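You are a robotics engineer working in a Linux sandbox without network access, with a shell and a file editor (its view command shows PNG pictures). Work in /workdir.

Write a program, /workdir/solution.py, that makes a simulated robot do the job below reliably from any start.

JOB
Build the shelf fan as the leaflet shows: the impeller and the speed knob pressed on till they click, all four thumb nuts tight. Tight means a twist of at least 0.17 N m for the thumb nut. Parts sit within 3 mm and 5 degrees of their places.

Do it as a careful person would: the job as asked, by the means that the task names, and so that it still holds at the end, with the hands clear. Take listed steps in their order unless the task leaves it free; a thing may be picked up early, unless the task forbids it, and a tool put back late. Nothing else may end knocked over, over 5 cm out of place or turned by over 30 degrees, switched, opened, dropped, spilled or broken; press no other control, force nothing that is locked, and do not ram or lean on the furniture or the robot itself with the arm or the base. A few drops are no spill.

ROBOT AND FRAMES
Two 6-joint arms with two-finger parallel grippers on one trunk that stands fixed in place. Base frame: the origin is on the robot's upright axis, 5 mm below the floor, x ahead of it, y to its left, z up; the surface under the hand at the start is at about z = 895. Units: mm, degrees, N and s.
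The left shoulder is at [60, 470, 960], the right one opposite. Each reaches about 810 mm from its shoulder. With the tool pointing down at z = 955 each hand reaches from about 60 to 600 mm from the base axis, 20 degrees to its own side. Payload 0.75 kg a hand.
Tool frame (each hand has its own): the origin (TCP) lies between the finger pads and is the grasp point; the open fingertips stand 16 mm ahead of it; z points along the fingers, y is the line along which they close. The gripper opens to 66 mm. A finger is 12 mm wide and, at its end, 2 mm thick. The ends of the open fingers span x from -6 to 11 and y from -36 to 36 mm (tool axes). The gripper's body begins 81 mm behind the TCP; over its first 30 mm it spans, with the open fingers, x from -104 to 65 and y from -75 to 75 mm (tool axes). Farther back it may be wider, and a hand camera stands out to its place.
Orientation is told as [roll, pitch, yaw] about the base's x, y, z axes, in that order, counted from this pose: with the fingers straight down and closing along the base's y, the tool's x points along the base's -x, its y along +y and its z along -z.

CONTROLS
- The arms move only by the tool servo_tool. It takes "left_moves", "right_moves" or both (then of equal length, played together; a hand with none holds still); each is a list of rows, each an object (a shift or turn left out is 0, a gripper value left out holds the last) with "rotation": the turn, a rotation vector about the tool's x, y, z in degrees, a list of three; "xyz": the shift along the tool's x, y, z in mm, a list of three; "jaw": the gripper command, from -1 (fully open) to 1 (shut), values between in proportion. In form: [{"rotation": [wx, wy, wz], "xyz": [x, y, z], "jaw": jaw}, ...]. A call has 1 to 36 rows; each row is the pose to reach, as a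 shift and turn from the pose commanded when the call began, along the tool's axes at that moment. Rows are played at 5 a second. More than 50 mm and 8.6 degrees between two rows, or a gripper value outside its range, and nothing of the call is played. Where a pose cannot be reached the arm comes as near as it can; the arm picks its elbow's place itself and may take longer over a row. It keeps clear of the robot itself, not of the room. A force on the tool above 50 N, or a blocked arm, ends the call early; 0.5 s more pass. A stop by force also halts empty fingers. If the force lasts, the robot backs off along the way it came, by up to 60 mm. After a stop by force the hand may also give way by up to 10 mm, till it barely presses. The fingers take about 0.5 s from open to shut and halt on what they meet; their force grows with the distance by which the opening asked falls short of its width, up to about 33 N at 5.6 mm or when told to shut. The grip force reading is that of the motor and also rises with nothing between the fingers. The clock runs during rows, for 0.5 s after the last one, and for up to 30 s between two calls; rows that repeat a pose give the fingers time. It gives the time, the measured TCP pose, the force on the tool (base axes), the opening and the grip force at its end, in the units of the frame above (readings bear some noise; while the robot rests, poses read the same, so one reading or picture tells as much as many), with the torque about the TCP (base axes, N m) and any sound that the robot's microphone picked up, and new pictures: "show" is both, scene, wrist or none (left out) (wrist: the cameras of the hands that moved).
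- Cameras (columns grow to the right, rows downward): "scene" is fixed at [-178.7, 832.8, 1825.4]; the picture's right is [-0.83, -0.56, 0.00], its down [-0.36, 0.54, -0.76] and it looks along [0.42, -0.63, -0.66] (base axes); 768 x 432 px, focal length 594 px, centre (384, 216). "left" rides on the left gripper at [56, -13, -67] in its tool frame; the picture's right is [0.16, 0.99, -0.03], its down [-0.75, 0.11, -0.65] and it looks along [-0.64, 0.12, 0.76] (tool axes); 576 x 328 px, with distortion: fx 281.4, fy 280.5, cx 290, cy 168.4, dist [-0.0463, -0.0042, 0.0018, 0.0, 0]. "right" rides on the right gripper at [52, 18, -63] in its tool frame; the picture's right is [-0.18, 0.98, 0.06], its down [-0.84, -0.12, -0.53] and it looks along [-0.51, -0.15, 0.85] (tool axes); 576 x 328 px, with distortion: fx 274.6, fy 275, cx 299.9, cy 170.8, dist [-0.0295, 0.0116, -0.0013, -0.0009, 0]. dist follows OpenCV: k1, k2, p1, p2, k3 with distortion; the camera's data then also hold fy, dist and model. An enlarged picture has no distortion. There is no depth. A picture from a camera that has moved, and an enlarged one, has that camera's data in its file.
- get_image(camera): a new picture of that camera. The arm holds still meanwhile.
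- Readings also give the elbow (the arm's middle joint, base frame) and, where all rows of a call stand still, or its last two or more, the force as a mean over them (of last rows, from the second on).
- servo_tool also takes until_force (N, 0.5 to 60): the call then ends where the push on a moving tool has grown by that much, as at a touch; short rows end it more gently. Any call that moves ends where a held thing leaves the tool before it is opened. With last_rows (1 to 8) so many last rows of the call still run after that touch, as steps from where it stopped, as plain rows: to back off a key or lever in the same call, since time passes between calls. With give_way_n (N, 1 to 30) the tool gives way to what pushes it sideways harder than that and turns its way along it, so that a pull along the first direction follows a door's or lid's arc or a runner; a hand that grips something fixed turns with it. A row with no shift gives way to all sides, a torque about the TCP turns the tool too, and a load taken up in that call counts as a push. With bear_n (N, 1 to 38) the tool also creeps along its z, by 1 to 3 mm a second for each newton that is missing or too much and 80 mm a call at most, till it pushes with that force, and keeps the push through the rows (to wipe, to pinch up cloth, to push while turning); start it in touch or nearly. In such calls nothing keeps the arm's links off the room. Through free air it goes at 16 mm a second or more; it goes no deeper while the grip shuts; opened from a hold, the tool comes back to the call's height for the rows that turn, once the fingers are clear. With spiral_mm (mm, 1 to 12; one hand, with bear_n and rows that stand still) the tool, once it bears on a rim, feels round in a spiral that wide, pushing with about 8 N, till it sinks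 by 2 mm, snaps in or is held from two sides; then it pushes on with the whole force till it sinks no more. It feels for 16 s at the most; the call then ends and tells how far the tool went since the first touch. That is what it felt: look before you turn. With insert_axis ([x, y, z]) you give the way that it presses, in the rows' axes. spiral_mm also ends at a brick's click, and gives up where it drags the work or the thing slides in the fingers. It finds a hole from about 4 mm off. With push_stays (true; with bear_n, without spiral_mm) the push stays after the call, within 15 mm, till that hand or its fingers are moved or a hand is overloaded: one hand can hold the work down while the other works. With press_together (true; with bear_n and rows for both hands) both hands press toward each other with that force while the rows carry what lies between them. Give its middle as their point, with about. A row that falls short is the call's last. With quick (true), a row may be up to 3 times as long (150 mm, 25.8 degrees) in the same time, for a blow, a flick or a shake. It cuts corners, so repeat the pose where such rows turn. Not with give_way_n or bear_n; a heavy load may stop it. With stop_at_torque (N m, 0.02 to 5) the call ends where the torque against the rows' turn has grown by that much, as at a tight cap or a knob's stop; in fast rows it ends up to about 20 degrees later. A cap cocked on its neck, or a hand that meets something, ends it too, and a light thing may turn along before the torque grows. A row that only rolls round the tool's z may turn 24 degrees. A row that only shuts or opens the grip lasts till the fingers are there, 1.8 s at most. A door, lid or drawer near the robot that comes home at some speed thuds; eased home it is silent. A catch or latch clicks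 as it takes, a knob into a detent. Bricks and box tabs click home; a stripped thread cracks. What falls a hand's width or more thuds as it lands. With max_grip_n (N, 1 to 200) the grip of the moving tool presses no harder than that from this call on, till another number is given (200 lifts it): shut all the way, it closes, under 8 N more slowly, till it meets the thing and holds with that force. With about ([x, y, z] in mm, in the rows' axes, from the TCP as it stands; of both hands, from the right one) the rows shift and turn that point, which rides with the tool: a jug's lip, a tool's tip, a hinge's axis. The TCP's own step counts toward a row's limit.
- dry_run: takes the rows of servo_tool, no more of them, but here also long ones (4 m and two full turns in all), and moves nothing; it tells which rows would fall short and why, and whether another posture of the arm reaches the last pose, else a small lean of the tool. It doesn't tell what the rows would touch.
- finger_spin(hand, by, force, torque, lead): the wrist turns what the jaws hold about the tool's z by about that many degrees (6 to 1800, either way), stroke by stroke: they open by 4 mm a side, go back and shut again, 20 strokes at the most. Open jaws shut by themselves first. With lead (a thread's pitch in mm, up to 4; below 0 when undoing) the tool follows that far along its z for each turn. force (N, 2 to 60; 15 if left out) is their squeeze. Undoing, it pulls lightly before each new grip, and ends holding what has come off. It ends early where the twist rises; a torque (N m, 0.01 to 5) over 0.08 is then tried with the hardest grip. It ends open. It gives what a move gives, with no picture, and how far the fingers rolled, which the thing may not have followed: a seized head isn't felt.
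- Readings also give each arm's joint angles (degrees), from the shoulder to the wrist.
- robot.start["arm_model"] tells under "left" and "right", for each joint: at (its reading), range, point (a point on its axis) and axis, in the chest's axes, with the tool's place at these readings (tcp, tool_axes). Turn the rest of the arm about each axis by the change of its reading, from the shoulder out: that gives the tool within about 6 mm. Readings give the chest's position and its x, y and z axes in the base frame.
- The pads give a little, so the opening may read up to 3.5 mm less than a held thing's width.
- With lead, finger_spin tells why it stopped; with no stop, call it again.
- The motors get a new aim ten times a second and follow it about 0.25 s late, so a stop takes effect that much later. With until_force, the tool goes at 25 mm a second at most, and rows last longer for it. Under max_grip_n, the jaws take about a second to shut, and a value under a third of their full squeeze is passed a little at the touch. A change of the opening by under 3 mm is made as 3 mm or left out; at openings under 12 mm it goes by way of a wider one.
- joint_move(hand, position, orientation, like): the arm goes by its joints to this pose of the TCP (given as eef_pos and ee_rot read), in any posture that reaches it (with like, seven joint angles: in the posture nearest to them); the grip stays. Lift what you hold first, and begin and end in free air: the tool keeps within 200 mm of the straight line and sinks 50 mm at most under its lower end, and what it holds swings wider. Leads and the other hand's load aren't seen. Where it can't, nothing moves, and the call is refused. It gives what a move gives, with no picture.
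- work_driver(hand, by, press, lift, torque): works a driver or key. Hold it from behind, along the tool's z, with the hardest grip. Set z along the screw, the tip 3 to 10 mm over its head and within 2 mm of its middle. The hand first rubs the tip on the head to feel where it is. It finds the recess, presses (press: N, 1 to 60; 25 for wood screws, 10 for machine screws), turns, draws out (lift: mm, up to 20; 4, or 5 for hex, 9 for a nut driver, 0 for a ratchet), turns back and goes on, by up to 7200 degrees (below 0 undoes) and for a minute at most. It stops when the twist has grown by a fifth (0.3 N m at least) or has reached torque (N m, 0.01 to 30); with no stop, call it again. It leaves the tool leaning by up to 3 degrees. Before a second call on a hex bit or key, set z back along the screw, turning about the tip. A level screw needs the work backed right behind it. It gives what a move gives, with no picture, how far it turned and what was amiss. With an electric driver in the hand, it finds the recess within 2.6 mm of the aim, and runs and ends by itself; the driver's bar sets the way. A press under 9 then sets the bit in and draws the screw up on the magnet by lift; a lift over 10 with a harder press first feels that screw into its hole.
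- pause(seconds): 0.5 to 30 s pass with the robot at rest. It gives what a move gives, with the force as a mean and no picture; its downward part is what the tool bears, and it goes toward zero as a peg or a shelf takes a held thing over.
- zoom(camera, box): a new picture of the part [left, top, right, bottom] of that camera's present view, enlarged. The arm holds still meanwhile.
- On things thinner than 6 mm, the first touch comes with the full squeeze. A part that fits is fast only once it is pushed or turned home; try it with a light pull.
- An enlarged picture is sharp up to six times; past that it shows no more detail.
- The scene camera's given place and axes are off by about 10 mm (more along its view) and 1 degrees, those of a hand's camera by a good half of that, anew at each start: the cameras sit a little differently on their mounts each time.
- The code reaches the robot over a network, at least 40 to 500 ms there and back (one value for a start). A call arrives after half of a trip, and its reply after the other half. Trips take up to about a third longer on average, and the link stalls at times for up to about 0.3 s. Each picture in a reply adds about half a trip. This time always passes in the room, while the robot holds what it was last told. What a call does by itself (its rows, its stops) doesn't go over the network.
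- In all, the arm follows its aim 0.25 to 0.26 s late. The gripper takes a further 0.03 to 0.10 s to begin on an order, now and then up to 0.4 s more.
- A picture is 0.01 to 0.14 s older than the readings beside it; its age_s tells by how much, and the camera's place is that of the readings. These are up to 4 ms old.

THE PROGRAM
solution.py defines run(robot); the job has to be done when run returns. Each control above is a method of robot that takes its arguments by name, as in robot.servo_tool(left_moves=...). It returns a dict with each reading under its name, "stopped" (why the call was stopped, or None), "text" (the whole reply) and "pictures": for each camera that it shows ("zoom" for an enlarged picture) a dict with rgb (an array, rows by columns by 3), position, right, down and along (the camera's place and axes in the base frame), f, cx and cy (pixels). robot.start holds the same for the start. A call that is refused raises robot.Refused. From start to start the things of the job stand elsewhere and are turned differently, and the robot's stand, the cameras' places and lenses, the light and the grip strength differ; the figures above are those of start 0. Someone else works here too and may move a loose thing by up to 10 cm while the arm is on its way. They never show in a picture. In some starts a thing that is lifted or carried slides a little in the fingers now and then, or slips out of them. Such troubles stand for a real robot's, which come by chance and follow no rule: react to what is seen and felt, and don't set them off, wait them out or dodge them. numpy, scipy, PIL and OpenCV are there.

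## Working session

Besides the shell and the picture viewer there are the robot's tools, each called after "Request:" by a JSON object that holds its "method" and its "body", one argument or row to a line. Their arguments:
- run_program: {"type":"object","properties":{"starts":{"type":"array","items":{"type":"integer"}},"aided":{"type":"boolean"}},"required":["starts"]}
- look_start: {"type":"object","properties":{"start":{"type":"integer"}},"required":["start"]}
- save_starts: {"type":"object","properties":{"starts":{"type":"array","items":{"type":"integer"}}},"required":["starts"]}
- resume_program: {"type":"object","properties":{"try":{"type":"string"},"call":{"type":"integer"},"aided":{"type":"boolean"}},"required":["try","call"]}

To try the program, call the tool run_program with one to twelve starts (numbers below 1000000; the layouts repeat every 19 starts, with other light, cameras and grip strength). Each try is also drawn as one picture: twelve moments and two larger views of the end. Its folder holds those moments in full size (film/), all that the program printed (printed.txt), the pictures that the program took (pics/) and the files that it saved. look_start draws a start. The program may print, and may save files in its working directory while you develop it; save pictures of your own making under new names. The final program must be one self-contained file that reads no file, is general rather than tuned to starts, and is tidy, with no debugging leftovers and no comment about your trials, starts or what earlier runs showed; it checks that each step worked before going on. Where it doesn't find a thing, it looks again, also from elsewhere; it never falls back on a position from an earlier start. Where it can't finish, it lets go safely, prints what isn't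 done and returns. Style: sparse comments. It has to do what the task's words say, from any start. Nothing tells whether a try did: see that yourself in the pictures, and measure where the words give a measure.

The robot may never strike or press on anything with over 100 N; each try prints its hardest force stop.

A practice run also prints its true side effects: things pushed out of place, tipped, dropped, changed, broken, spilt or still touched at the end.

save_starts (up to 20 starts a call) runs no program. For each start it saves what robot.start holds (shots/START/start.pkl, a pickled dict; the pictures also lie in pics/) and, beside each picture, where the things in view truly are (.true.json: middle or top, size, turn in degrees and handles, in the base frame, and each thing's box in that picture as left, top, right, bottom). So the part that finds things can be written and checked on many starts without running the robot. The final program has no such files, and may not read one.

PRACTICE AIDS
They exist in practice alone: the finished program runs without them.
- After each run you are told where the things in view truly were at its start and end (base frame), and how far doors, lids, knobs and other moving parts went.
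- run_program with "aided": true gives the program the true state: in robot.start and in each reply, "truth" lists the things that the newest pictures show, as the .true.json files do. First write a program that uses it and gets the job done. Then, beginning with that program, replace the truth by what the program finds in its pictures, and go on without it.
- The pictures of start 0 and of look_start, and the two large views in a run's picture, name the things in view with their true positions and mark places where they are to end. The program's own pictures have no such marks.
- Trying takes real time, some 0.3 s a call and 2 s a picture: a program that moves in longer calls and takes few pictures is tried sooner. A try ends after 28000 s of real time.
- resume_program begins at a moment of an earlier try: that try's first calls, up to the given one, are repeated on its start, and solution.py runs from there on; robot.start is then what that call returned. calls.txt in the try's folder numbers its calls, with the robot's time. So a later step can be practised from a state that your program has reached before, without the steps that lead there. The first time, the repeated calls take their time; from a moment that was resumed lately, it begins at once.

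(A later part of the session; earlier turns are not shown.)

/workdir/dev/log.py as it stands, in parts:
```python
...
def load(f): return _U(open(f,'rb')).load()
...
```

Request:
{"method": "run_program", "body": {
  "starts": [42,43,52,56]
}}

```text
start 42: the program ran to its end; ended at 1591 s after 999 calls; force stops 0; side effects: none; picture: runs/021_start42/film.png
truly, at the start (base frame, mm): fan frame middle [470.0, 205.0, 908.0], turned 90.0 degrees; finger guard middle [425.0, -203.0, 898.0], turned 162.0 degrees; spacer middle [433.0, 330.0, 895.0], turned -135.0 degrees; spacer middle [299.0, 410.0, 888.0], turned -89.0 degrees; spacer middle [259.0, 320.0, 888.0], turned 173.0 degrees; spacer middle [456.0, 364.0, 895.0], turned 144.0 degrees; fan impeller middle [339.0, 190.0, 904.0], turned 92.0 degrees; thumb nut middle [257.0, -350.0, 889.0], turned -30.0 degrees; thumb nut middle [516.0, -148.0, 897.0], turned -72.0 degrees; thumb nut middle [303.0, -219.0, 897.0], turned 48.0 degrees; thumb nut middle [295.0, -256.0, 897.0], turned -98.0 degrees; speed knob middle [485.0, -309.0, 898.0], turned 14.0 degrees; shelf fan kit board middle [399.0, 24.0, 888.0], turned -91.0 degrees; wall plate middle [432.0, 24.0, 921.0], turned -91.0 degrees
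truly, at the end (base frame, mm): fan frame middle [431.0, 55.0, 922.0], turned 89.0 degrees; finger guard middle [431.0, 55.0, 947.0], turned 179.0 degrees; spacer middle [381.0, 7.0, 898.0], turned 104.0 degrees; fan impeller middle [431.0, 56.0, 924.0], turned 91.0 degrees; thumb nut middle [480.0, 6.0, 950.0], turned 163.0 degrees; thumb nut middle [481.0, 104.0, 950.0], turned 153.0 degrees; thumb nut middle [382.0, 7.0, 950.0], turned -142.0 degrees; thumb nut middle [383.0, 105.0, 950.0], turned 68.0 degrees; speed knob middle [430.0, -46.0, 923.0], turned 40.0 degrees; misting bottle middle [555.0, 586.0, 997.0], turned 169.0 degrees; misting bottle trigger middle [585.0, 580.0, 1067.0], turned to -0.0 degrees (shut 0.0, open 20.0); seed cloth middle [387.0, 727.0, 891.0], its own corners [[246.0, 844.0, 880.0], [243.0, 636.0, 885.0], [533.0, 626.0, 883.0], [534.0, 805.0, 887.0]], 59% lying open; shelf fan kit board middle [399.0, 24.0, 888.0], turned -91.0 degrees
truly, parts that move: misting bottle trigger turns from 0 (shut) to 20 (open) degrees: -0 at the start, -0 to -0 on the way, -0 at the end
Trying again: the spacer sits badly in the fingers.
The fan is built.

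start 43: the program ran to its end; ended at 227 s after 119 calls; force stops 0; side effects: fn spacer2 is still touched; picture: runs/021_start43/film.png
truly, at the start (base frame, mm): fan frame middle [603.0, 164.0, 917.0], turned 75.0 degrees; finger guard middle [526.0, -245.0, 907.0], turned 89.0 degrees; spacer middle [590.0, 261.0, 904.0], turned 19.0 degrees; spacer middle [530.0, 359.0, 897.0], turned -14.0 degrees; spacer middle [403.0, 278.0, 899.0], turned -92.0 degrees; spacer middle [618.0, 316.0, 904.0], turned -100.0 degrees; fan impeller middle [475.0, 184.0, 913.0], turned 123.0 degrees; thumb nut middle [408.0, -208.0, 906.0], turned -71.0 degrees; thumb nut middle [382.0, -130.0, 906.0], turned 126.0 degrees; thumb nut middle [385.0, -239.0, 906.0], turned 169.0 degrees; thumb nut middle [569.0, -390.0, 906.0], turned 93.0 degrees; speed knob middle [480.0, -350.0, 907.0], turned 172.0 degrees; shelf fan kit board middle [522.0, -27.0, 897.0], turned -96.0 degrees; wall plate middle [556.0, -30.0, 931.0], turned -96.0 degrees; seed cloth middle [572.0, 675.0, 899.0], its own corners [[441.0, 803.0, 888.0], [420.0, 596.0, 893.0], [709.0, 561.0, 892.0], [725.0, 739.0, 895.0]], 59% lying open
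truly, at the end (base frame, mm): fan frame middle [604.0, 164.0, 917.0], turned 75.0 degrees; finger guard middle [526.0, -245.0, 907.0], turned 89.0 degrees; spacer middle [615.0, 48.0, 907.0], turned 30.0 degrees; spacer middle [530.0, 359.0, 897.0], turned -14.0 degrees; spacer middle [403.0, 278.0, 924.0], turned -92.0 degrees; spacer middle [618.0, 316.0, 904.0], turned -100.0 degrees; fan impeller middle [475.0, 184.0, 913.0], turned 123.0 degrees; thumb nut middle [408.0, -208.0, 906.0], turned -71.0 degrees; thumb nut middle [382.0, -130.0, 906.0], turned 126.0 degrees; thumb nut middle [385.0, -239.0, 906.0], turned 169.0 degrees; thumb nut middle [569.0, -390.0, 906.0], turned 93.0 degrees; speed knob middle [480.0, -350.0, 907.0], turned 172.0 degrees; shelf fan kit board middle [522.0, -27.0, 897.0], turned -96.0 degrees; wall plate middle [556.0, -30.0, 931.0], turned -96.0 degrees; misting bottle middle [727.0, 519.0, 1005.0], turned 164.0 degrees; misting bottle trigger middle [756.0, 511.0, 1075.0], turned to -0.0 degrees (shut 0.0, open 20.0)
truly, parts that move: misting bottle trigger turns from 0 (shut) to 20 (open) degrees: -0 at the start, -0 to -0 on the way, -0 at the end
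Trying again: the left arm can't reach [ 410.  275. 1025.].
Trying again: the left arm can't reach [ 410.  275. 1025.].
Trying again: the left arm can't reach [ 410.  275. 1025.].
Trying again: the left arm can't reach [ 410.  275. 1025.].
Trying again: the left arm can't reach [ 410.  275. 1025.].
Trying again: the left arm can't reach [ 410.  275. 1025.].
Trying again: the left arm can't reach [ 410.  275. 1025.].
Trying again: the left arm can't reach [ 410.  275. 1025.].
Trying again: the left arm can't reach [ 410.  275. 1025.].
Trying again: the left arm can't reach [ 410.  275. 1025.].
Trying again: the left arm can't reach [ 410.  275. 1025.].
Trying again: the left arm can't reach [ 410.  275. 1025.].
Stopped: the spacer could not be fitted.
Stopped: the left arm can't reach [ 410.  275. 1025.].
Not fitted: spacer, spacer, spacer, frame, impeller, guard, thumb nut, thumb nut, thumb nut, thumb nut, speed knob.

start 52: the program ran to its end; ended at 6808 s after 4294 calls; force stops 0; side effects: fn nut3 is still touched; picture: runs/021_start52/film.png
truly, at the start (base frame, mm): fan frame middle [620.0, 239.0, 923.0], turned 42.0 degrees; finger guard middle [596.0, -166.0, 914.0], turned 59.0 degrees; spacer middle [416.0, 289.0, 911.0], turned -17.0 degrees; spacer middle [404.0, 401.0, 904.0], turned -42.0 degrees; spacer middle [578.0, 346.0, 911.0], turned -88.0 degrees; spacer middle [461.0, 440.0, 904.0], turned -122.0 degrees; fan impeller middle [472.0, 205.0, 920.0], turned -81.0 degrees; thumb nut middle [431.0, -154.0, 913.0], turned 20.0 degrees; thumb nut middle [498.0, -151.0, 913.0], turned -49.0 degrees; thumb nut middle [443.0, -238.0, 913.0], turned -36.0 degrees; thumb nut middle [566.0, -294.0, 913.0], turned -142.0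 degrees; speed knob middle [642.0, -291.0, 914.0], turned 120.0 degrees; shelf fan kit board middle [537.0, 25.0, 904.0], turned -86.0 degrees; wall plate middle [570.0, 27.0, 937.0], turned -86.0 degrees
truly, at the end (base frame, mm): fan frame middle [586.0, 46.0, 937.0], turned 1.0 degrees; finger guard middle [587.0, 47.0, 963.0], turned 91.0 degrees; spacer middle [538.0, -3.0, 914.0], turned -66.0 degrees; spacer middle [537.0, 95.0, 914.0], turned -82.0 degrees; fan impeller middle [586.0, 46.0, 939.0], turned -96.0 degrees; thumb nut middle [637.0, -2.0, 966.0], turned 140.0 degrees; thumb nut middle [616.0, 138.0, 913.0], turned 7.0 degrees; thumb nut middle [635.0, 97.0, 966.0], turned 102.0 degrees; thumb nut middle [405.0, -19.0, 943.0], turned 89.0 degrees; speed knob middle [643.0, -306.0, 914.0], turned 117.0 degrees; shelf fan kit board middle [554.0, 14.0, 904.0], turned -89.0 degrees; wall plate middle [588.0, 14.0, 937.0], turned -89.0 degrees; fan leaflet middle [832.0, 53.0, 1031.0], turned -88.0 degrees
Trying again: the spacer is not where it was.
Trying again: the left arm was stopped on its way.
Trying again: a thumb nut did not get tight.
Trying again: a thumb nut did not get tight.
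Trying again: a thumb nut did not get tight.
Trying again: a thumb nut did not get tight.
Trying again: a thumb nut did not get tight.
Trying again: the thumb nut is not where it was.
Trying again: the thumb nut is not where it was.
Trying again: the thumb nut is not where it was.
Trying again: the thumb nut is not on its seat.
Trying again: the thumb nut is not where it was.
Trying again: the right arm was stopped on its way.
Trying again: the left arm was stopped on its way.
Trying again: the left arm can't reach [ 441.  347. 1027.].
Stopped: the thumb nut could not be fitted.
Stopped: the left arm can't reach [ 441.  347. 1027.].
Not fitted: thumb nut, thumb nut, thumb nut, speed knob.

start 56: the program ran to its end; ended at 2355 s after 1405 calls; force stops 0; side effects: none; picture: runs/021_start56/film.png
truly, at the start (base frame, mm): fan frame middle [594.0, 157.0, 921.0], turned 98.0 degrees; finger guard middle [555.0, -229.0, 911.0], turned 107.0 degrees; spacer middle [413.0, 290.0, 909.0], turned -162.0 degrees; spacer middle [473.0, 287.0, 909.0], turned -108.0 degrees; spacer middle [667.0, 187.0, 901.0], turned 79.0 degrees; spacer middle [665.0, 383.0, 901.0], turned 114.0 degrees; fan impeller middle [452.0, 153.0, 917.0], turned -26.0 degrees; thumb nut middle [372.0, -177.0, 910.0], turned 161.0 degrees; thumb nut middle [454.0, -155.0, 910.0], turned 17.0 degrees; thumb nut middle [456.0, -244.0, 910.0], turned -134.0 degrees; thumb nut middle [521.0, -376.0, 910.0], turned 134.0 degrees; speed knob middle [639.0, -307.0, 904.0], turned -155.0 degrees; shelf fan kit board middle [510.0, -27.0, 902.0], turned -94.0 degrees; wall plate middle [543.0, -29.0, 934.0], turned -94.0 degrees
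truly, at the end (base frame, mm): fan frame middle [525.0, -1.0, 935.0], turned 174.0 degrees; finger guard middle [525.0, -1.0, 961.0], turned 174.0 degrees; spacer middle [481.0, 52.0, 912.0], turned -127.0 degrees; spacer middle [579.0, 43.0, 912.0], turned 46.0 degrees; fan impeller middle [525.0, -1.0, 937.0], turned -2.0 degrees; thumb nut middle [578.0, 43.0, 963.0], turned 153.0 degrees; thumb nut middle [620.0, -47.0, 911.0], turned 109.0 degrees; thumb nut middle [638.0, -51.0, 903.0], turned -100.0 degrees; thumb nut middle [569.0, -54.0, 963.0], turned 152.0 degrees; speed knob middle [639.0, -307.0, 904.0], turned -155.0 degrees
truly, parts that move: misting bottle trigger turns from 0 (shut) to 20 (open) degrees: -0 at the start, -0 to -0 on the way, -0 at the end
Trying again: the spacer is not where it was.
Trying again: the thumb nut is not home.
Trying again: the thumb nut is not where it was.
Trying again: the thumb nut does not go onto its seat.
Trying again: the thumb nut is not where it was.
Trying again: the thumb nut is not on its seat.
Trying again: the right arm can't reach [ 438. -364. 1029.].
Trying again: the thumb nut is not on its seat.
Trying again: no hand gets at the thumb nut.
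Trying again: no hand gets at the thumb nut.
Trying again: no hand gets at the thumb nut.
Trying again: no hand gets at the thumb nut.
Trying again: no hand gets at the thumb nut.
Stopped: the thumb nut could not be fitted.
Not fitted: thumb nut, thumb nut, thumb nut, speed knob.
```

```bash
cd /workdir; f=runs/021_start42/notes.txt; grep -E "===|PLAN|TROUBLE|BLOCKED|seated|press|screw|heard|adjust" $f | cut -c1-150 | head -70; grep -E "stroke" $f | cut -c1-150 | head -26
```

```text
  55    88 adjust 0.53 0.94 [array([0.13, 0.49, 0.38, 0.34, 0.13, 0.1 ]), array([0.36, 0.58, 0.47, 0.21, 0.1 , 0.35])] []
  55    88 === seat 0 call 55
  59   104 PLAN spacer left lean 12.0 cost 6.58 Seat [486.57 102.6  888.07] 0.94
  94   155 seated? True [-0.31  0.66  0.73] 0.05
  94   155 === seat 1 call 94
  98   166 PLAN spacer left lean 30.0 cost 22.04 Seat [484.02   4.97 888.28] 0.94
 107   182 TROUBLE the spacer sits badly in the fingers
 126   220 PLAN spacer left lean 30.0 cost 22.27 Seat [484.02   4.97 888.28] 0.94
 155   264 seated? True [ 0.24 -0.31  0.8 ] 0.43
 155   264 === seat 2 call 155
 159   275 PLAN spacer left lean 0.0 cost 2.17 Seat [387.03 104.64 889.14] 0.94
 190   321 seated? True [-0.18 -1.11  0.77] 0.38
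 190   321 === seat 3 call 190
 194   330 PLAN spacer left lean 12.0 cost 8.59 Seat [385.79   6.51 889.54] 0.94
 223   373 seated? True [-0.64 -0.34  0.74] 0.21
 223   373 === seat 4 call 223
 227   382 PLAN frame left lean 12.0 cost 6.55 Seat [435.45  55.16 899.99] 0.94
 252   421 seated? True [ 0.39 -0.12  0.15] 0.7
 252   421 === seat 5 call 252
 256   429 PLAN impeller left lean 12.0 cost 6.37 Seat [435.89  54.85 906.3 ] 1.68
 284   469 seated? True [-0.71 -0.2   1.36] 0.99
 284   469 press left 0 220.0
   >> 291 heard: snap
 296   488 seated? True [-0.27  0.24  0.1 ] 1.26
 296   488 === seat 6 call 296
 301   501 PLAN guard right lean 34.0 cost 27.76 Seat [435.95  54.74 935.91] 0.94
 337   552 seated? True [-0.38 -0.51 -0.1 ] 0.49
 337   552 === seat 7 call 337
 341   564 PLAN thumb nut right lean 6.0 cost 20.87 Spot [295.19  -6.27 887.59] 0.0
 360   600 PLAN thumb nut left lean 12.0 cost 7.64 Seat [485.12 102.88 938.67] 4.68
 383   636 seated? True [-0.11  0.15  5.28] 1.38
 383   636 screw left 6 170.0
 506   816 seated? True [-0.27 -0.63  0.94] 1.35
 506   816 === seat 8 call 506
 511   832 PLAN thumb nut right lean 30.0 cost 25.04 Seat [484.34   5.38 938.71] 4.68
 535   867 seated? True [-0.59 -0.58  4.86] 1.0
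 535   867 screw left 34 110.0
 672  1069 seated? True [-0.46 -0.27  1.34] 0.85
 672  1069 === seat 9 call 672
 677  1085 PLAN thumb nut right lean 37.0 cost 33.39 Seat [387.95 103.83 938.95] 4.68
 695  1114 BLOCKED 3.02
 710  1129 seated? True [ 0.56 -1.36  4.87] 0.75
 710  1129 screw left 0 220.0
 819  1298 seated? True [-0.2  -0.43  1.32] 1.03
 819  1298 === seat 10 call 819
 824  1312 PLAN thumb nut right lean 17.0 cost 10.95 Seat [386.47   6.44 939.57] 4.68
 849  1346 seated? True [ 0.46 -0.9   5.18] 1.2
 849  1346 screw left 12 160.0
 950  1511 seated? True [ 0.18 -0.46  0.72] 1.11
 950  1511 === seat 11 call 950
 955  1524 PLAN speed knob right lean 12.0 cost 6.64 Seat [433.63 -47.54 912.23] 1.87
 987  1567 seated? True [-0.04 -0.27  0.9 ] 1.35
 987  1567 press right 0 220.0
   >> 993 heard: snap
 998  1586 seated? True [-0.15 -0.51  0.34] 1.07
 394   654   stroke False True turned 169.53 twist 0.05 drag 0.03 [-4.3  4.7 -4.7] [0.24 0.19 0.06] 21.8
 403   667   stroke False True turned 169.76 twist 0.06 drag 0.05 [-7.   7.   0.1] [ 0.05 -0.04  0.08] 22.2
 412   681   stroke False True turned 169.86 twist 0.05 drag 0.03 [-7.3  6.8 -0.4] [-0.01 -0.19  0.05] 21.8
 421   694   stroke False True turned 169.37 twist 0.07 drag 0.05 [-4.2  3.6  0.1] [-0.04  0.    0.07] 21.8
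 429   705   stroke False True turned 169.49 twist 0.05 drag 0.03 [-6.5  5.4  0.4] [-0.24 -0.26  0.05] 22.2
 437   717   stroke False True turned 169.59 twist 0.05 drag 0.05 [-6.3  4.7 -0.4] [-0.15 -0.29  0.05] 21.8
 447   731   stroke False True turned 169.65 twist 0.06 drag 0.03 [-7.4  5.4  0.3] [-0.18 -0.29  0.07] 21.8
 460   750   stroke False True turned 169.83 twist 0.04 drag 0.03 [-5.1  5.   0.2] [-0.12 -0.44  0.04] 22.2
 468   762   stroke False True turned 169.61 twist 0.07 drag 0.03 [-3.5  2.9  0. ] [-0.07 -0.21  0.07] 21.8
 476   773   stroke False True turned 169.33 twist 0.05 drag 0.03 [-8.1  7.   0.6] [-0.2  -0.32  0.05] 22.2
 487   788   stroke False True turned 169.91 twist 0.05 drag 0.03 [-7.4  6.4  0.6] [-0.19 -0.35  0.06] 22.2
 494   799   stroke False False turned 106.01 twist -0.34 drag 0.03 [ 3.  -2.7  5.7] [ 0.23  0.05 -0.34] 21.8
 501   809   stroke True True turned 11.28 twist 0.35 drag 0.03 [ 5.5 -6.2  0.6] [-0.23 -0.23  0.37] 22.2
 542   885   stroke False True turned 108.81 twist 0.1 drag 0.09 [-8.   5.5 -0.6] [ 0.08 -0.21  0.07] 22.2
 547   893   stroke False True turned 109.41 twist 0.1 drag 0.08 [-8.4  7.1 -0.9] [ 0.09 -0.39  0.05] 21.8
 552   900   stroke False True turned 108.38 twist 0.06 drag 0.07 [-9.2  7.5 -0.7] [ 0.13 -0.48  0.02] 21.8
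 558   908   stroke False True turned 108.71 twist 0.04 drag 0.06 [-0.5  1.8 -0.6] [ 0.07 -0.26  0.04] 22.2
 564   917   stroke False True turned 108.04 twist 0.12 drag 0.05 [-7.3  5.5 -2. ] [ 0.19 -0.22  0.08] 22.2
 570   926   stroke False True turned 108.01 twist 0.12 drag 0.06 [-7.9  6.5 -0.9] [ 0.16 -0.22  0.08] 21.8
 576   934   stroke False True turned 109.02 twist 0.09 drag 0.07 [-5.8  4.1 -1.4] [-0.08 -0.37  0.06] 22.2
 581   942   stroke False True turned 108.95 twist 0.13 drag 0.08 [-9.   5.5 -1.9] [-0.11 -0.25  0.08] 21.8
 586   950   stroke False True turned 108.25 twist 0.06 drag 0.08 [-6.7  4.2 -1.2] [ 0.03 -0.44  0.04] 21.8
 595   964   stroke False True turned 108.79 twist 0.16 drag 0.08 [-7.3  6.1 -7.6] [ 0.2  -0.13  0.13] 22.2
 602   973   stroke False True turned 108.24 twist 0.14 drag 0.08 [-6.7  5.  -1.4] [ 0.09 -0.41  0.1 ] 21.8
 607   981   stroke False True turned 109.41 twist 0.11 drag 0.08 [-7.4  6.3  0. ] [ 0.   -0.32  0.07] 21.8
 613   990   stroke False True turned 108.19 twist 0.07 drag 0.08 [-5.5  4.2 -1. ] [ 0.15 -0.23  0.04] 22.2
```

View /workdir/runs/021_start42/film.png

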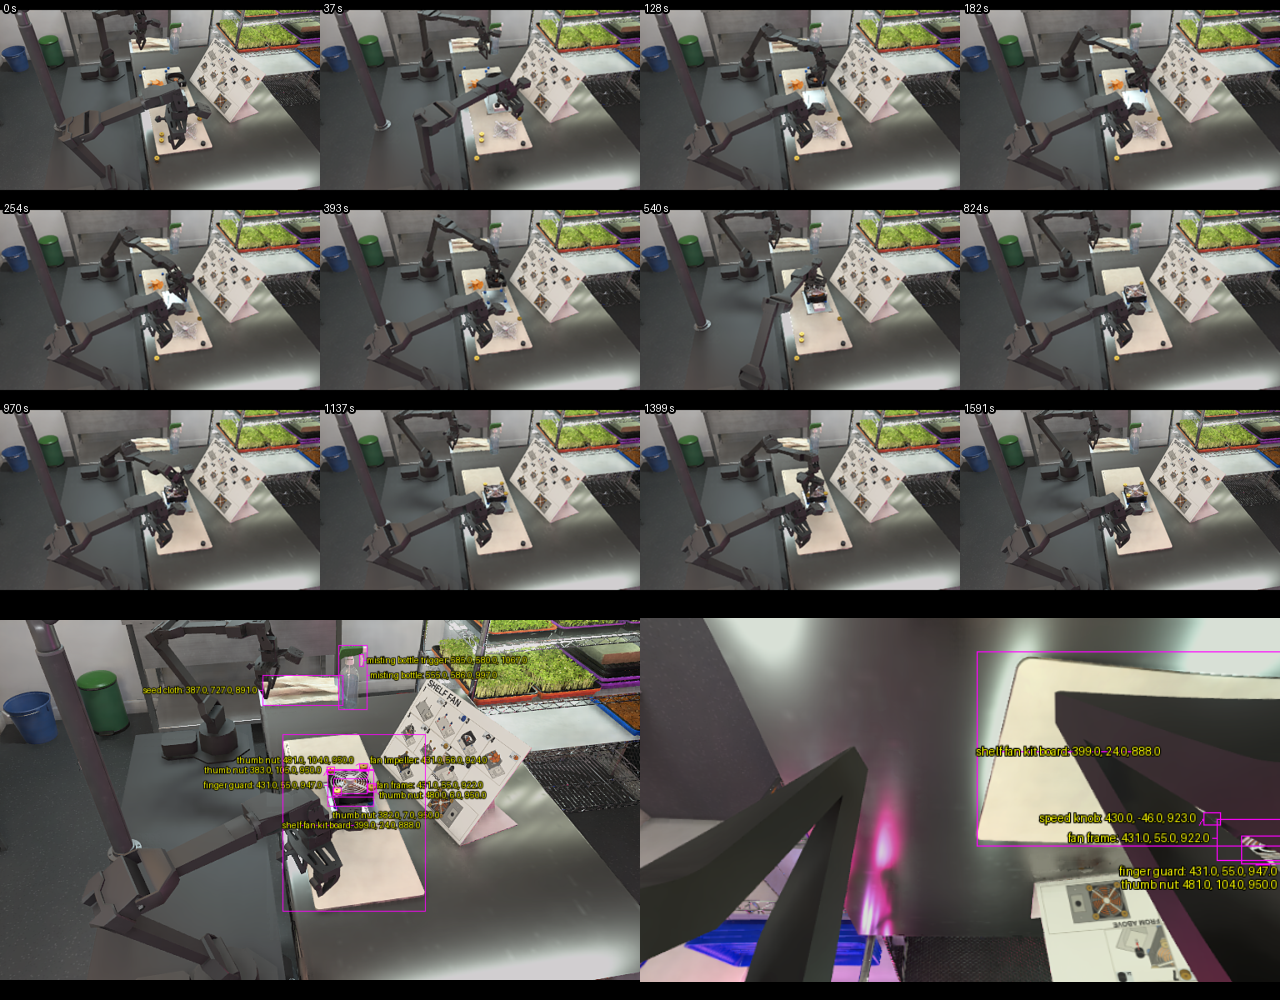

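```bash
cd /workdir && f=runs/021_start42/notes.txt; grep -E "stroke (True|False False)" $f | cut -c1-140; ls -l --time-style=full-iso runs/021_start42/{job_55.pkl,job_950.pkl,log.pkl} | cut -c20-; f=runs/021_start52/notes.txt; grep -E "===|PLAN|TROUBLE|BLOCKED|seated|press|screw|>>|adjust" $f | cut -c1-170 | sed -n '1,62p'; grep -E "stroke|  at " $f | cut -c1-150 | sed -n '1,6p;60,66p;150,156p'
```

```text
 494   799   stroke False False turned 106.01 twist -0.34 drag 0.03 [ 3.  -2.7  5.7] [ 0.23  0.05 -0.34] 21.8
 501   809   stroke True True turned 11.28 twist 0.35 drag 0.03 [ 5.5 -6.2  0.6] [-0.23 -0.23  0.37] 22.2
 647  1039   stroke False False turned 108.2 twist 0.02 drag 0.08 [-0.7 -0.6 -1.8] [-0.04  0.01  0.02] 21.8
 655  1049   stroke True True turned 11.41 twist 0.29 drag 0.08 [ 5.4 -6.3  0.2] [-0.21 -0.08  0.26] 22.2
 661  1055   stroke False False turned 2.0 twist -0.46 drag 0.08 [-3.   6.9 -0.6] [-0.13  0.2  -0.43] 21.8
 667  1062   stroke True True turned 11.49 twist 0.45 drag 0.08 [ 6.2 -8.4  1.5] [0.04 0.19 0.41] 21.8
 806  1281   stroke False False turned 58.8 twist -0.33 drag 0.06 [1.7 1.1 4. ] [-0.05  0.06 -0.33] 21.8
 814  1291   stroke True True turned 11.1 twist 0.38 drag 0.06 [-1.7  1.   0.4] [0.22 0.04 0.37] 21.8
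 938  1495   stroke False False turned 65.82 twist -0.35 drag 0.04 [-2.5  3.3  0.3] [-0.22 -0.01 -0.35] 22.2
 945  1503   stroke True True turned 11.13 twist 0.36 drag 0.04 [ 5.8 -7.6  1.6] [-0.31 -0.17  0.37] 22.2
agent 1145622 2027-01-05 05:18:48.769582593 +0000 runs/021_start42/job_55.pkl
agent 1145546 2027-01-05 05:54:48.708114620 +0000 runs/021_start42/job_950.pkl
agent 1867947 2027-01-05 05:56:17.876648328 +0000 runs/021_start42/log.pkl
  55   112 adjust 0.53 0.94 [array([0.13, 0.73, 0.59, 0.27, 0.16, 0.31]), array([0.3 , 0.53, 0.48, 0.29, 0.17, 0.1 ])] []
  55   112 === seat 0 call 55
  59   129 PLAN spacer left lean 49.0 cost 58.62 Seat [618.54  16.66 903.86] 0.94
  94   193 seated? True [-0.03 -0.59  0.7 ] 0.4
  94   193 === seat 1 call 94
  98   207 PLAN spacer left lean 34.0 cost 34.36 Seat [612.06 114.09 903.89] 0.94
 131   268 seated? True [-0.46 -0.41  0.19] 0.34
 131   268 === seat 2 call 131
 135   281 PLAN spacer left lean 34.0 cost 31.09 Seat [520.22   9.58 904.37] 0.94
 171   346 seated? True [-0.3  -0.31  0.15] 0.35
 171   346 === seat 3 call 171
 175   357 PLAN spacer left lean 17.0 cost 11.37 Seat [513.08 107.5  904.08] 0.94
 177   362 TROUBLE the spacer is not where it was
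 196   409 PLAN spacer left lean 17.0 cost 11.3 Seat [513.08 107.5  904.08] 0.94
 215   444 BLOCKED 56.67
 234   475 seated? True [-0.55 -0.96  0.81] 0.14
 234   475 === seat 4 call 234
 238   486 PLAN frame left lean 37.0 cost 28.27 Seat [566.1   62.18 915.53] 0.94
   >> STOPPED stopped in row 9 (left hand): the held thing left the tool; the commanded pose is now the measured one
   >> 247 stopped in row 9 (left hand): the held thing left the tool; the commanded pose is now the measured one
 247   506 TROUBLE the left arm was stopped on its way
 251   510 seated? False [-0.21  0.13  0.46] 0.25
 254   515 seated? False [0.23 0.62 0.12] 0.25
 257   521 seated? False [-0.26 -0.94  0.67] 0.25
 273   565 PLAN frame left lean 37.0 cost 26.79 Seat [566.3   61.94 915.69] 0.94
 298   609 BLOCKED 45.24
 312   630 BLOCKED 31.85
 337   670 seated? True [-0.1  -0.11 -0.03] 0.37
 337   670 === seat 5 call 337
 341   680 PLAN impeller left lean 34.0 cost 28.66 Seat [566.11  61.65 921.81] 1.69
 367   726 seated? True [0.92 0.16 0.72] 0.24
 367   726 press left 40 100.0
   >> 373 heard: snap
 378   746 seated? True [-0.54 -0.49 -0.66] 0.4
 378   746 === seat 6 call 378
 383   762 PLAN guard right lean 22.0 cost 49.86 Spot [431.29 -25.2  902.18] 0.0
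 405   806 PLAN guard left lean 37.0 cost 27.06 Seat [566.34  61.62 950.9 ] 0.94
 434   861 BLOCKED 10.5
 454   889 seated? True [0.01 0.96 0.13] 0.52
 454   889 === seat 7 call 454
 459   905 PLAN thumb nut left lean 49.0 cost 64.9 Seat [618.99  15.74 954.52] 4.68
 486   956 seated? True [-0.96 -0.48  4.85] 0.22
 486   956 screw left 49 15.0
1200  1960 TROUBLE a thumb nut did not get tight
1206  1967 seated? True [0.02 0.58 0.48] 0.1
1206  1967 screw left 49 20.0
   >> STOPPED stopped in row 3 (left hand): the torque grew by the amount asked; the commanded pose is now the measured one
   >> 1280 stopped in row 3 (left hand): the torque grew by the amount asked; the commanded pose is now the measured one
   >> STOPPED stopped in row 3 (left hand): the torque grew by the amount asked; the commanded pose is now the measured one
   >> 1291 stopped in row 3 (left hand): the torque grew by the amount asked; the commanded pose is now the measured one
   >> STOPPED stopped in row 3 (left hand): the torque grew by the amount asked; the commanded pose is now the measured one
   >> 1309 stopped in row 3 (left hand): the torque grew by the amount asked; the commanded pose is now the measured one
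   >> STOPPED stopped in row 3 (left hand): the torque grew by the amount asked; the commanded pose is now the measured one
   >> 1325 stopped in row 3 (left hand): the torque grew by the amount asked; the commanded pose is now the measured one
   >> STOPPED stopped in row 3 (left hand): the torque grew by the amount asked; the commanded pose is now the measured one
   >> 1338 stopped in row 3 (left hand): the torque grew by the amount asked; the commanded pose is now the measured one
   >> STOPPED stopped in row 4 (left hand): the torque grew by the amount asked; the commanded pose is now the measured one
   >> 1362 stopped in row 4 (left hand): the torque grew by the amount asked; the commanded pose is now the measured one
   >> STOPPED stopped in row 5 (left hand): the torque grew by the amount asked; the commanded pose is now the measured one
   >> 1374 stopped in row 5 (left hand): the torque grew by the amount asked; the commanded pose is now the measured one
   >> STOPPED stopped in row 5 (left hand): the torque grew by the amount asked; the commanded pose is now the measured one
   >> 1393 stopped in row 5 (left hand): the torque grew by the amount asked; the commanded pose is now the measured one
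 493   968   at [-0.4   0.24  0.93 -0.19  0.07  0.29] nut [-0.68 -0.15  4.91]
 495   972   stroke False True turned 15.01 twist 0.08 drag 0.07 [10.7 -9.1  0. ] [ 0.07 -0.01  0.07] 22.0
 498   974   at [-0.02 -0.09 -0.01  0.11 -0.1   0.05] nut [-0.76 -0.36  4.96]
 500   978   stroke False True turned 15.16 twist 0.05 drag 0.07 [10.4 -8.3 -2.2] [ 0.09 -0.05  0.04] 22.0
 503   982   at [-0.39 -0.81 -0.35 -0.07  0.19 -0.34] nut [-0.43 -0.21  4.64]
 505   985   stroke False True turned 14.65 twist 0.06 drag 0.07 [11.5 -9.4 -0.5] [0.07 0.01 0.05] 22.0
 662  1207   stroke False True turned 14.78 twist 0.06 drag 0.07 [ 13.5 -11.6  -0.6] [ 0.03 -0.07  0.05] 22.2
 665  1210   at [ 0.42 -0.53  0.68  0.11 -0.34  0.21] nut [ 0.06 -1.27  4.05]
 667  1214   stroke False True turned 14.72 twist 0.05 drag 0.07 [ 10.8 -10.   -1.5] [ 0.08 -0.07  0.04] 21.7
 670  1217   at [-0.16  0.49 -1.01 -0.03  0.37 -0.16] nut [-0.19 -1.66  4.03]
 672  1222   stroke False True turned 14.86 twist 0.03 drag 0.07 [ 12.5 -10.3  -0.8] [ 0.15 -0.03  0.03] 22.2
 675  1224   at [-0.28  0.6   1.17 -0.16 -0.35  0.03] nut [-0.2  -1.71  3.9 ]
 677  1228   stroke False True turned 15.14 twist 0.07 drag 0.07 [ 7.8 -7.4  0.6] [ 0.13 -0.05  0.06] 21.8
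 920  1569   stroke False True turned 15.09 twist 0.04 drag 0.08 [11.3 -9.1 -0.8] [ 0.11 -0.21  0.04] 21.9
 923  1572   at [ 0.5   0.23 -0.26 -0.11  0.3  -0.28] nut [-0.62 -2.43  2.76]
 925  1576   stroke False True turned 14.75 twist 0.03 drag 0.08 [ 12.1 -10.8  -1.3] [ 0.05 -0.07  0.03] 22.2
 928  1579   at [ 0.72 -0.08  0.49 -0.21 -0.26  0.26] nut [-0.61 -1.98  2.59]
 930  1583   stroke False True turned 14.76 twist 0.0 drag 0.08 [ 14.1 -10.6   0. ] [ 0.01 -0.01  0.01] 21.8
 933  1586   at [ 0.32  0.57  0.91  0.11  0.12 -0.17] nut [-0.79 -2.41  2.59]
 935  1590   stroke False True turned 14.87 twist 0.01 drag 0.08 [ 8.5 -7.2 -0.7] [ 0.03 -0.23  0.01] 22.1
```

```bash
cd /workdir && f=runs/021_start56/notes.txt; grep -E "===|PLAN|TROUBLE|BLOCKED|seated|press|screw|>>|adjust|search|stroke (True|False False)" $f | cut -c1-150 | sed -n '1,90p'
```

```text
  55    98 adjust 0.53 0.93 [array([0.1 , 0.62, 0.6 , 0.49, 0.14, 0.1 ]), array([0.36, 0.53, 0.6 , 0.23, 0.22, 0.25])] ['spacer']
  55    98 === seat 0 call 55
  59   113 PLAN spacer left lean 43.0 cost 44.52 Seat [597.41  46.15 906.91] 12.93
  61   119 TROUBLE the spacer is not where it was
  72   142 search [665.75 379.01 897.94] [array([639.95, 451.29, 898.06])]
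  80   162 PLAN spacer left lean 43.0 cost 45.83 Seat [597.41  46.15 906.91] 12.93
 111   212 seated? True [ 0.01 -0.03  0.41] 0.24
 111   212 === seat 1 call 111
 115   221 PLAN spacer left lean 17.0 cost 55.31 Spot [404.04  -6.02 904.06] -0.0
 139   266 PLAN spacer right lean 37.0 cost 38.37 Seat [589.75 -51.27 906.77] 0.93
 170   313 seated? True [ 0.4  -0.62  0.57] 0.04
 170   313 === seat 2 call 170
 175   327 PLAN spacer left lean 26.0 cost 16.26 Seat [500.05  53.12 906.89] 0.93
 202   368 seated? True [ 0.33 -0.52  1.14] 0.22
 202   368 === seat 3 call 202
 206   378 search [593.6  153.49 904.83] [array([672.54, 181.  , 899.12])]
 218   413 PLAN frame left lean 26.0 cost 15.05 Spot [427.62 309.27 904.64] 0.0
 256   470 PLAN spacer left lean 40.0 cost 39.12 Seat [492.29 -44.67 906.89] 0.93
 289   521 seated? True [-0.32 -0.81  0.58] 0.22
 289   521 === seat 4 call 289
 293   530 PLAN frame left lean 40.0 cost 42.47 Seat [545.14  -0.12 918.1 ] 0.93
 326   581 BLOCKED 44.65
 346   608 seated? True [-0.73 -0.23  0.01] 0.11
 346   608 === seat 5 call 346
 350   616 PLAN impeller left lean 43.0 cost 37.86 Seat [545.05   0.73 924.34] 1.68
 375   652 seated? True [-0.53 -0.31  0.64] 0.52
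 375   652 press left 46 90.0
   >> 385 heard: snap
 390   676 seated? True [-0.44 -0.26 -0.4 ] 0.47
 390   676 === seat 6 call 390
 395   690 PLAN guard right lean 43.0 cost 37.76 Seat [544.91   0.32 953.53] 0.93
 422   728 seated? True [0.82 0.15 0.14] 0.11
 422   728 === seat 7 call 422
 426   737 PLAN thumb nut left lean 49.0 cost 46.86 Seat [597.92  45.95 957.61] 4.67
 454   781 seated? True [-0.29 -0.01  4.21] 0.38
 454   781 screw left 43 60.0
   >> STOPPED stopped in row 4 (left hand): the torque grew by the amount asked; the commanded pose is now the measured one
   >> 648 stopped in row 4 (left hand): the torque grew by the amount asked; the commanded pose is now the measured one
 648  1022   stroke False False turned 29.5 twist -0.13 drag 0.08 [-1.3  0.5  1.4] [-0.05  0.13 -0.13] 21.8
 655  1030   stroke True True turned 11.26 twist 0.19 drag 0.08 [ 8.9 -8.8  0.5] [-0.06  0.08  0.15] 22.1
   >> STOPPED stopped in row 2 (left hand): the torque grew by the amount asked; the commanded pose is now the measured one
   >> 661 stopped in row 2 (left hand): the torque grew by the amount asked; the commanded pose is now the measured one
 661  1036   stroke False False turned 4.5 twist -0.2 drag 0.08 [-7.   6.9 -0.6] [-0.05  0.03 -0.16] 21.8
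 670  1046   stroke True True turned 11.41 twist 0.26 drag 0.08 [ 7.7 -8.3  1.1] [-0.06  0.    0.2 ] 21.8
   >> STOPPED stopped in row 3 (left hand): the torque grew by the amount asked; the commanded pose is now the measured one
   >> 675 stopped in row 3 (left hand): the torque grew by the amount asked; the commanded pose is now the measured one
 675  1051   stroke False False turned 5.45 twist -0.16 drag 0.08 [-7.  6. -1.] [-0.07  0.05 -0.12] 21.6
 681  1058   stroke True True turned 11.47 twist 0.22 drag 0.08 [ 9.4 -7.4 -0.3] [-0.03 -0.01  0.18] 21.8
   >> STOPPED stopped in row 3 (left hand): the torque grew by the amount asked; the commanded pose is now the measured one
   >> 686 stopped in row 3 (left hand): the torque grew by the amount asked; the commanded pose is now the measured one
 686  1062   stroke False False turned 5.03 twist -0.17 drag 0.08 [-5.8  5.8 -0.7] [-0.11  0.08 -0.13] 21.6
 693  1070   stroke True True turned 11.87 twist 0.3 drag 0.08 [ 8.5 -8.4 -0.1] [-0.03  0.04  0.25] 21.6
 698  1076 seated? True [-0.45 -0.86  0.11] 0.3
 698  1076 === seat 8 call 698
 703  1091 PLAN thumb nut right lean 43.0 cost 39.47 Seat [588.15 -47.87 956.78] 4.67
 718  1115 BLOCKED 3.71
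 733  1132 seated? True [ 0.5  -0.65  4.75] 0.27
 733  1132 screw right 46 80.0
   >> STOPPED stopped in row 3 (right hand): the torque grew by the amount asked; the commanded pose is now the measured one
   >> 883 stopped in row 3 (right hand): the torque grew by the amount asked; the commanded pose is now the measured one
 883  1348   stroke False False turned 25.38 twist -0.16 drag 0.1 [-2.4 -0.8 -0.2] [-0.07 -0.18 -0.15] 21.8
 890  1355   stroke True True turned 11.75 twist 0.2 drag 0.1 [9.2 4.  0.3] [ 0.05 -0.1   0.14] 22.1
   >> STOPPED stopped in row 2 (right hand): the torque grew by the amount asked; the commanded pose is now the measured one
   >> 901 stopped in row 2 (right hand): the torque grew by the amount asked; the commanded pose is now the measured one
 901  1370   stroke False False turned 2.08 twist -0.24 drag 0.1 [-4.9 -1.6 -0.7] [-0.04 -0.01 -0.21] 21.8
 909  1379   stroke True True turned 11.67 twist 0.34 drag 0.1 [7.8 3.4 0.5] [0.05 0.04 0.28] 22.1
 914  1385 seated? False [-0. -0. -0.] 0.18
 917  1389 seated? False [-0. -0. -0.] 0.18
 920  1394 seated? False [-0. -0. -0.] 0.18
 920  1394 TROUBLE the thumb nut is not home
 923  1398 seated? False [-0.    0.01  2.33] 0.18
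 926  1402 seated? False [-0.    0.01  2.33] 0.18
 929  1407 seated? False [-0.    0.01  2.33] 0.18
 937  1425 search [588.41 -47.55 904.49] [array([617.85,  36.96, 909.8 ])]
 947  1458 search [621.57 -37.38 904.59] [array([665.65, -85.42, 895.56])]
 955  1479 search [500.62 -28.34 904.28] [array([ 438.44, -157.67,  903.85])]
 963  1499 TROUBLE the thumb nut is not where it was
 971  1518 search [ 453.28 -157.7   903.94] [array([ 438.61, -247.82,  903.71])]
 979  1538 PLAN thumb nut right lean 43.0 cost 39.62 Seat [588.27 -47.64 956.98] 4.67
1000  1571 BLOCKED 9.85
1010  1582 BLOCKED 9.94
1019  1591 BLOCKED 9.61
1029  1602 BLOCKED 10.15
1042  1618 BLOCKED 9.56
1051  1627 BLOCKED 10.13
1052  1628 TROUBLE the thumb nut does not go onto its seat
1071  1667 TROUBLE the thumb nut is not where it was
1079  1685 search [ 451.78 -247.51  903.79] []
1083  1694 search [ 482.99 -264.05  903.84] []
1087  1704 search [ 362.04 -255.01  903.53] []
```

```bash
cd /workdir && f=runs/021_start52/notes.txt; grep -E "stroke True" $f | awk '{printf "%s:%s/%s/%s ",$1,$9,$11,$NF}' | cut -c1-2600; echo; grep -E "screw|===" $f | tail -12; python3 - <<'E'
import pickle,numpy as np
for r in ('021_start42','021_start52','021_start56','021_start43','018_start7'):
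    st,log=pickle.load(open(f'runs/{r}/log.pkl','rb'))
    print(r,[np.percentile([d[s+'_gripper_force'] for n,k,d in log if n=='servo_tool'],[99]) for s in('left','right')])
E
ls runs/021_start56 | grep -E "d06[5-9]|d09[01]"
```

```text
1286:0.14/0.09/22.2 1298:0.2/0.08/22.1 1315:0.25/0.08/22.1 1332:0.16/0.08/22.1 1350:0.12/0.08/21.7 1368:0.18/0.08/21.8 1386:0.07/0.07/21.8 1405:0.12/0.08/21.8 1425:0.18/0.08/21.7 1439:0.17/0.08/21.8 1457:0.15/0.08/21.8 1481:0.15/0.08/21.8 1496:0.19/0.08/21.8 1519:0.05/0.08/21.8 1531:0.1/0.08/21.8 1545:0.16/0.08/21.8 1562:0.08/0.08/21.8 1574:0.11/0.08/21.8 1592:0.1/0.08/21.8 1611:0.13/0.08/21.8 1629:0.15/0.08/21.8 1643:0.06/0.08/21.8 1662:0.07/0.08/21.8 1684:0.1/0.08/21.6 1697:0.08/0.08/21.9 1716:0.06/0.08/21.9 1734:0.01/0.08/21.8 1747:0.15/0.08/21.9 1769:0.12/0.08/21.9 1794:0.11/0.08/21.9 1812:0.03/0.08/21.9 1823:0.08/0.08/21.9 1854:0.1/0.08/22.0 1871:0.01/0.08/22.0 1889:0.04/0.08/21.9 1909:0.09/0.08/22.0 1923:0.04/0.08/22.0 1941:0.02/0.08/22.0 2009:0.13/0.09/22.1 2834:0.15/0.08/22.1 2874:0.19/0.08/22.1 2933:0.18/0.08/22.2 2946:0.14/0.08/22.1 2959:0.16/0.08/22.1 2993:0.16/0.08/22.2 3026:0.22/0.08/22.2 3067:0.19/0.08/22.2 3103:0.14/0.08/22.3 3119:0.25/0.08/22.2 3132:0.18/0.08/22.2 3144:0.15/0.08/22.2 3157:0.19/0.08/22.2 3169:0.19/0.08/22.2 3181:0.23/0.08/22.2 3192:0.22/0.08/22.2 3210:0.22/0.08/22.2 3238:0.18/0.08/22.2 3253:0.21/0.08/22.2 3265:0.21/0.08/22.2 3278:0.18/0.08/22.2 3291:0.21/0.08/22.2 3303:0.24/0.08/22.1 3314:0.25/0.08/22.2 3325:0.2/0.08/22.2 3339:0.2/0.08/22.2 3352:0.25/0.08/22.2 3367:0.16/0.08/22.2 3400:0.2/0.08/22.2 3417:0.24/0.08/22.1 3428:0.26/0.08/22.1 3451:0.25/0.08/22.1 3464:0.22/0.08/22.1 3480:0.24/0.08/22.1 3494:0.2/0.08/22.1 3509:0.27/0.08/22.1 3525:0.21/0.08/22.1 3543:0.23/0.08/22.2 3564:0.2/0.08/22.1 3596:0.26/0.08/22.1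 3620:0.25/0.08/22.0 3635:0.25/0.08/22.0 3647:0.23/0.08/22.1 3675:0.24/0.08/22.1 3700:0.33/0.09/22.0 3903:0.26/0.11/22.2 3927:0.29/0.11/22.2 3941:0.24/0.11/22.2 3954:0.26/0.11/22.2 3967:0.27/0.11/22.2 3984:0.3/0.11/22.2 3997:0.24/0.11/22.2 4016:0.26/0.11/22.2 4028:0.3/0.11/22.2 

 337   670 === seat 5 call 337
 378   746 === seat 6 call 378
 454   889 === seat 7 call 454
 486   956 screw left 49 15.0
1206  1967 screw left 49 20.0
2097  3307 screw left 49 15.0
2794  4351 screw left 49 15.0
3660  5585 screw left 49 15.0
3705  5651 === seat 8 call 3705
3746  5741 screw left 46 100.0
4040  6216 screw left 46 100.0
4059  6249 screw left 46 100.0
021_start42 [array([33.5]), array([33.4])]
021_start52 [array([33.6]), array([0.3])]
021_start56 [array([33.4]), array([33.5])]
021_start43 [array([33.725]), array([0.2])]
018_start7 [array([0.2]), array([33.742])]
d0651_refit0.jpg
d0658_refit0.jpg
d0664_refit0.jpg
d0673_refit0.jpg
d0678_refit0.jpg
d0684_refit0.jpg
d0689_refit0.jpg
d0698_refit0.jpg
d0904_refit0.jpg
d0914_refit0.jpg
d0917_refit0.jpg
```

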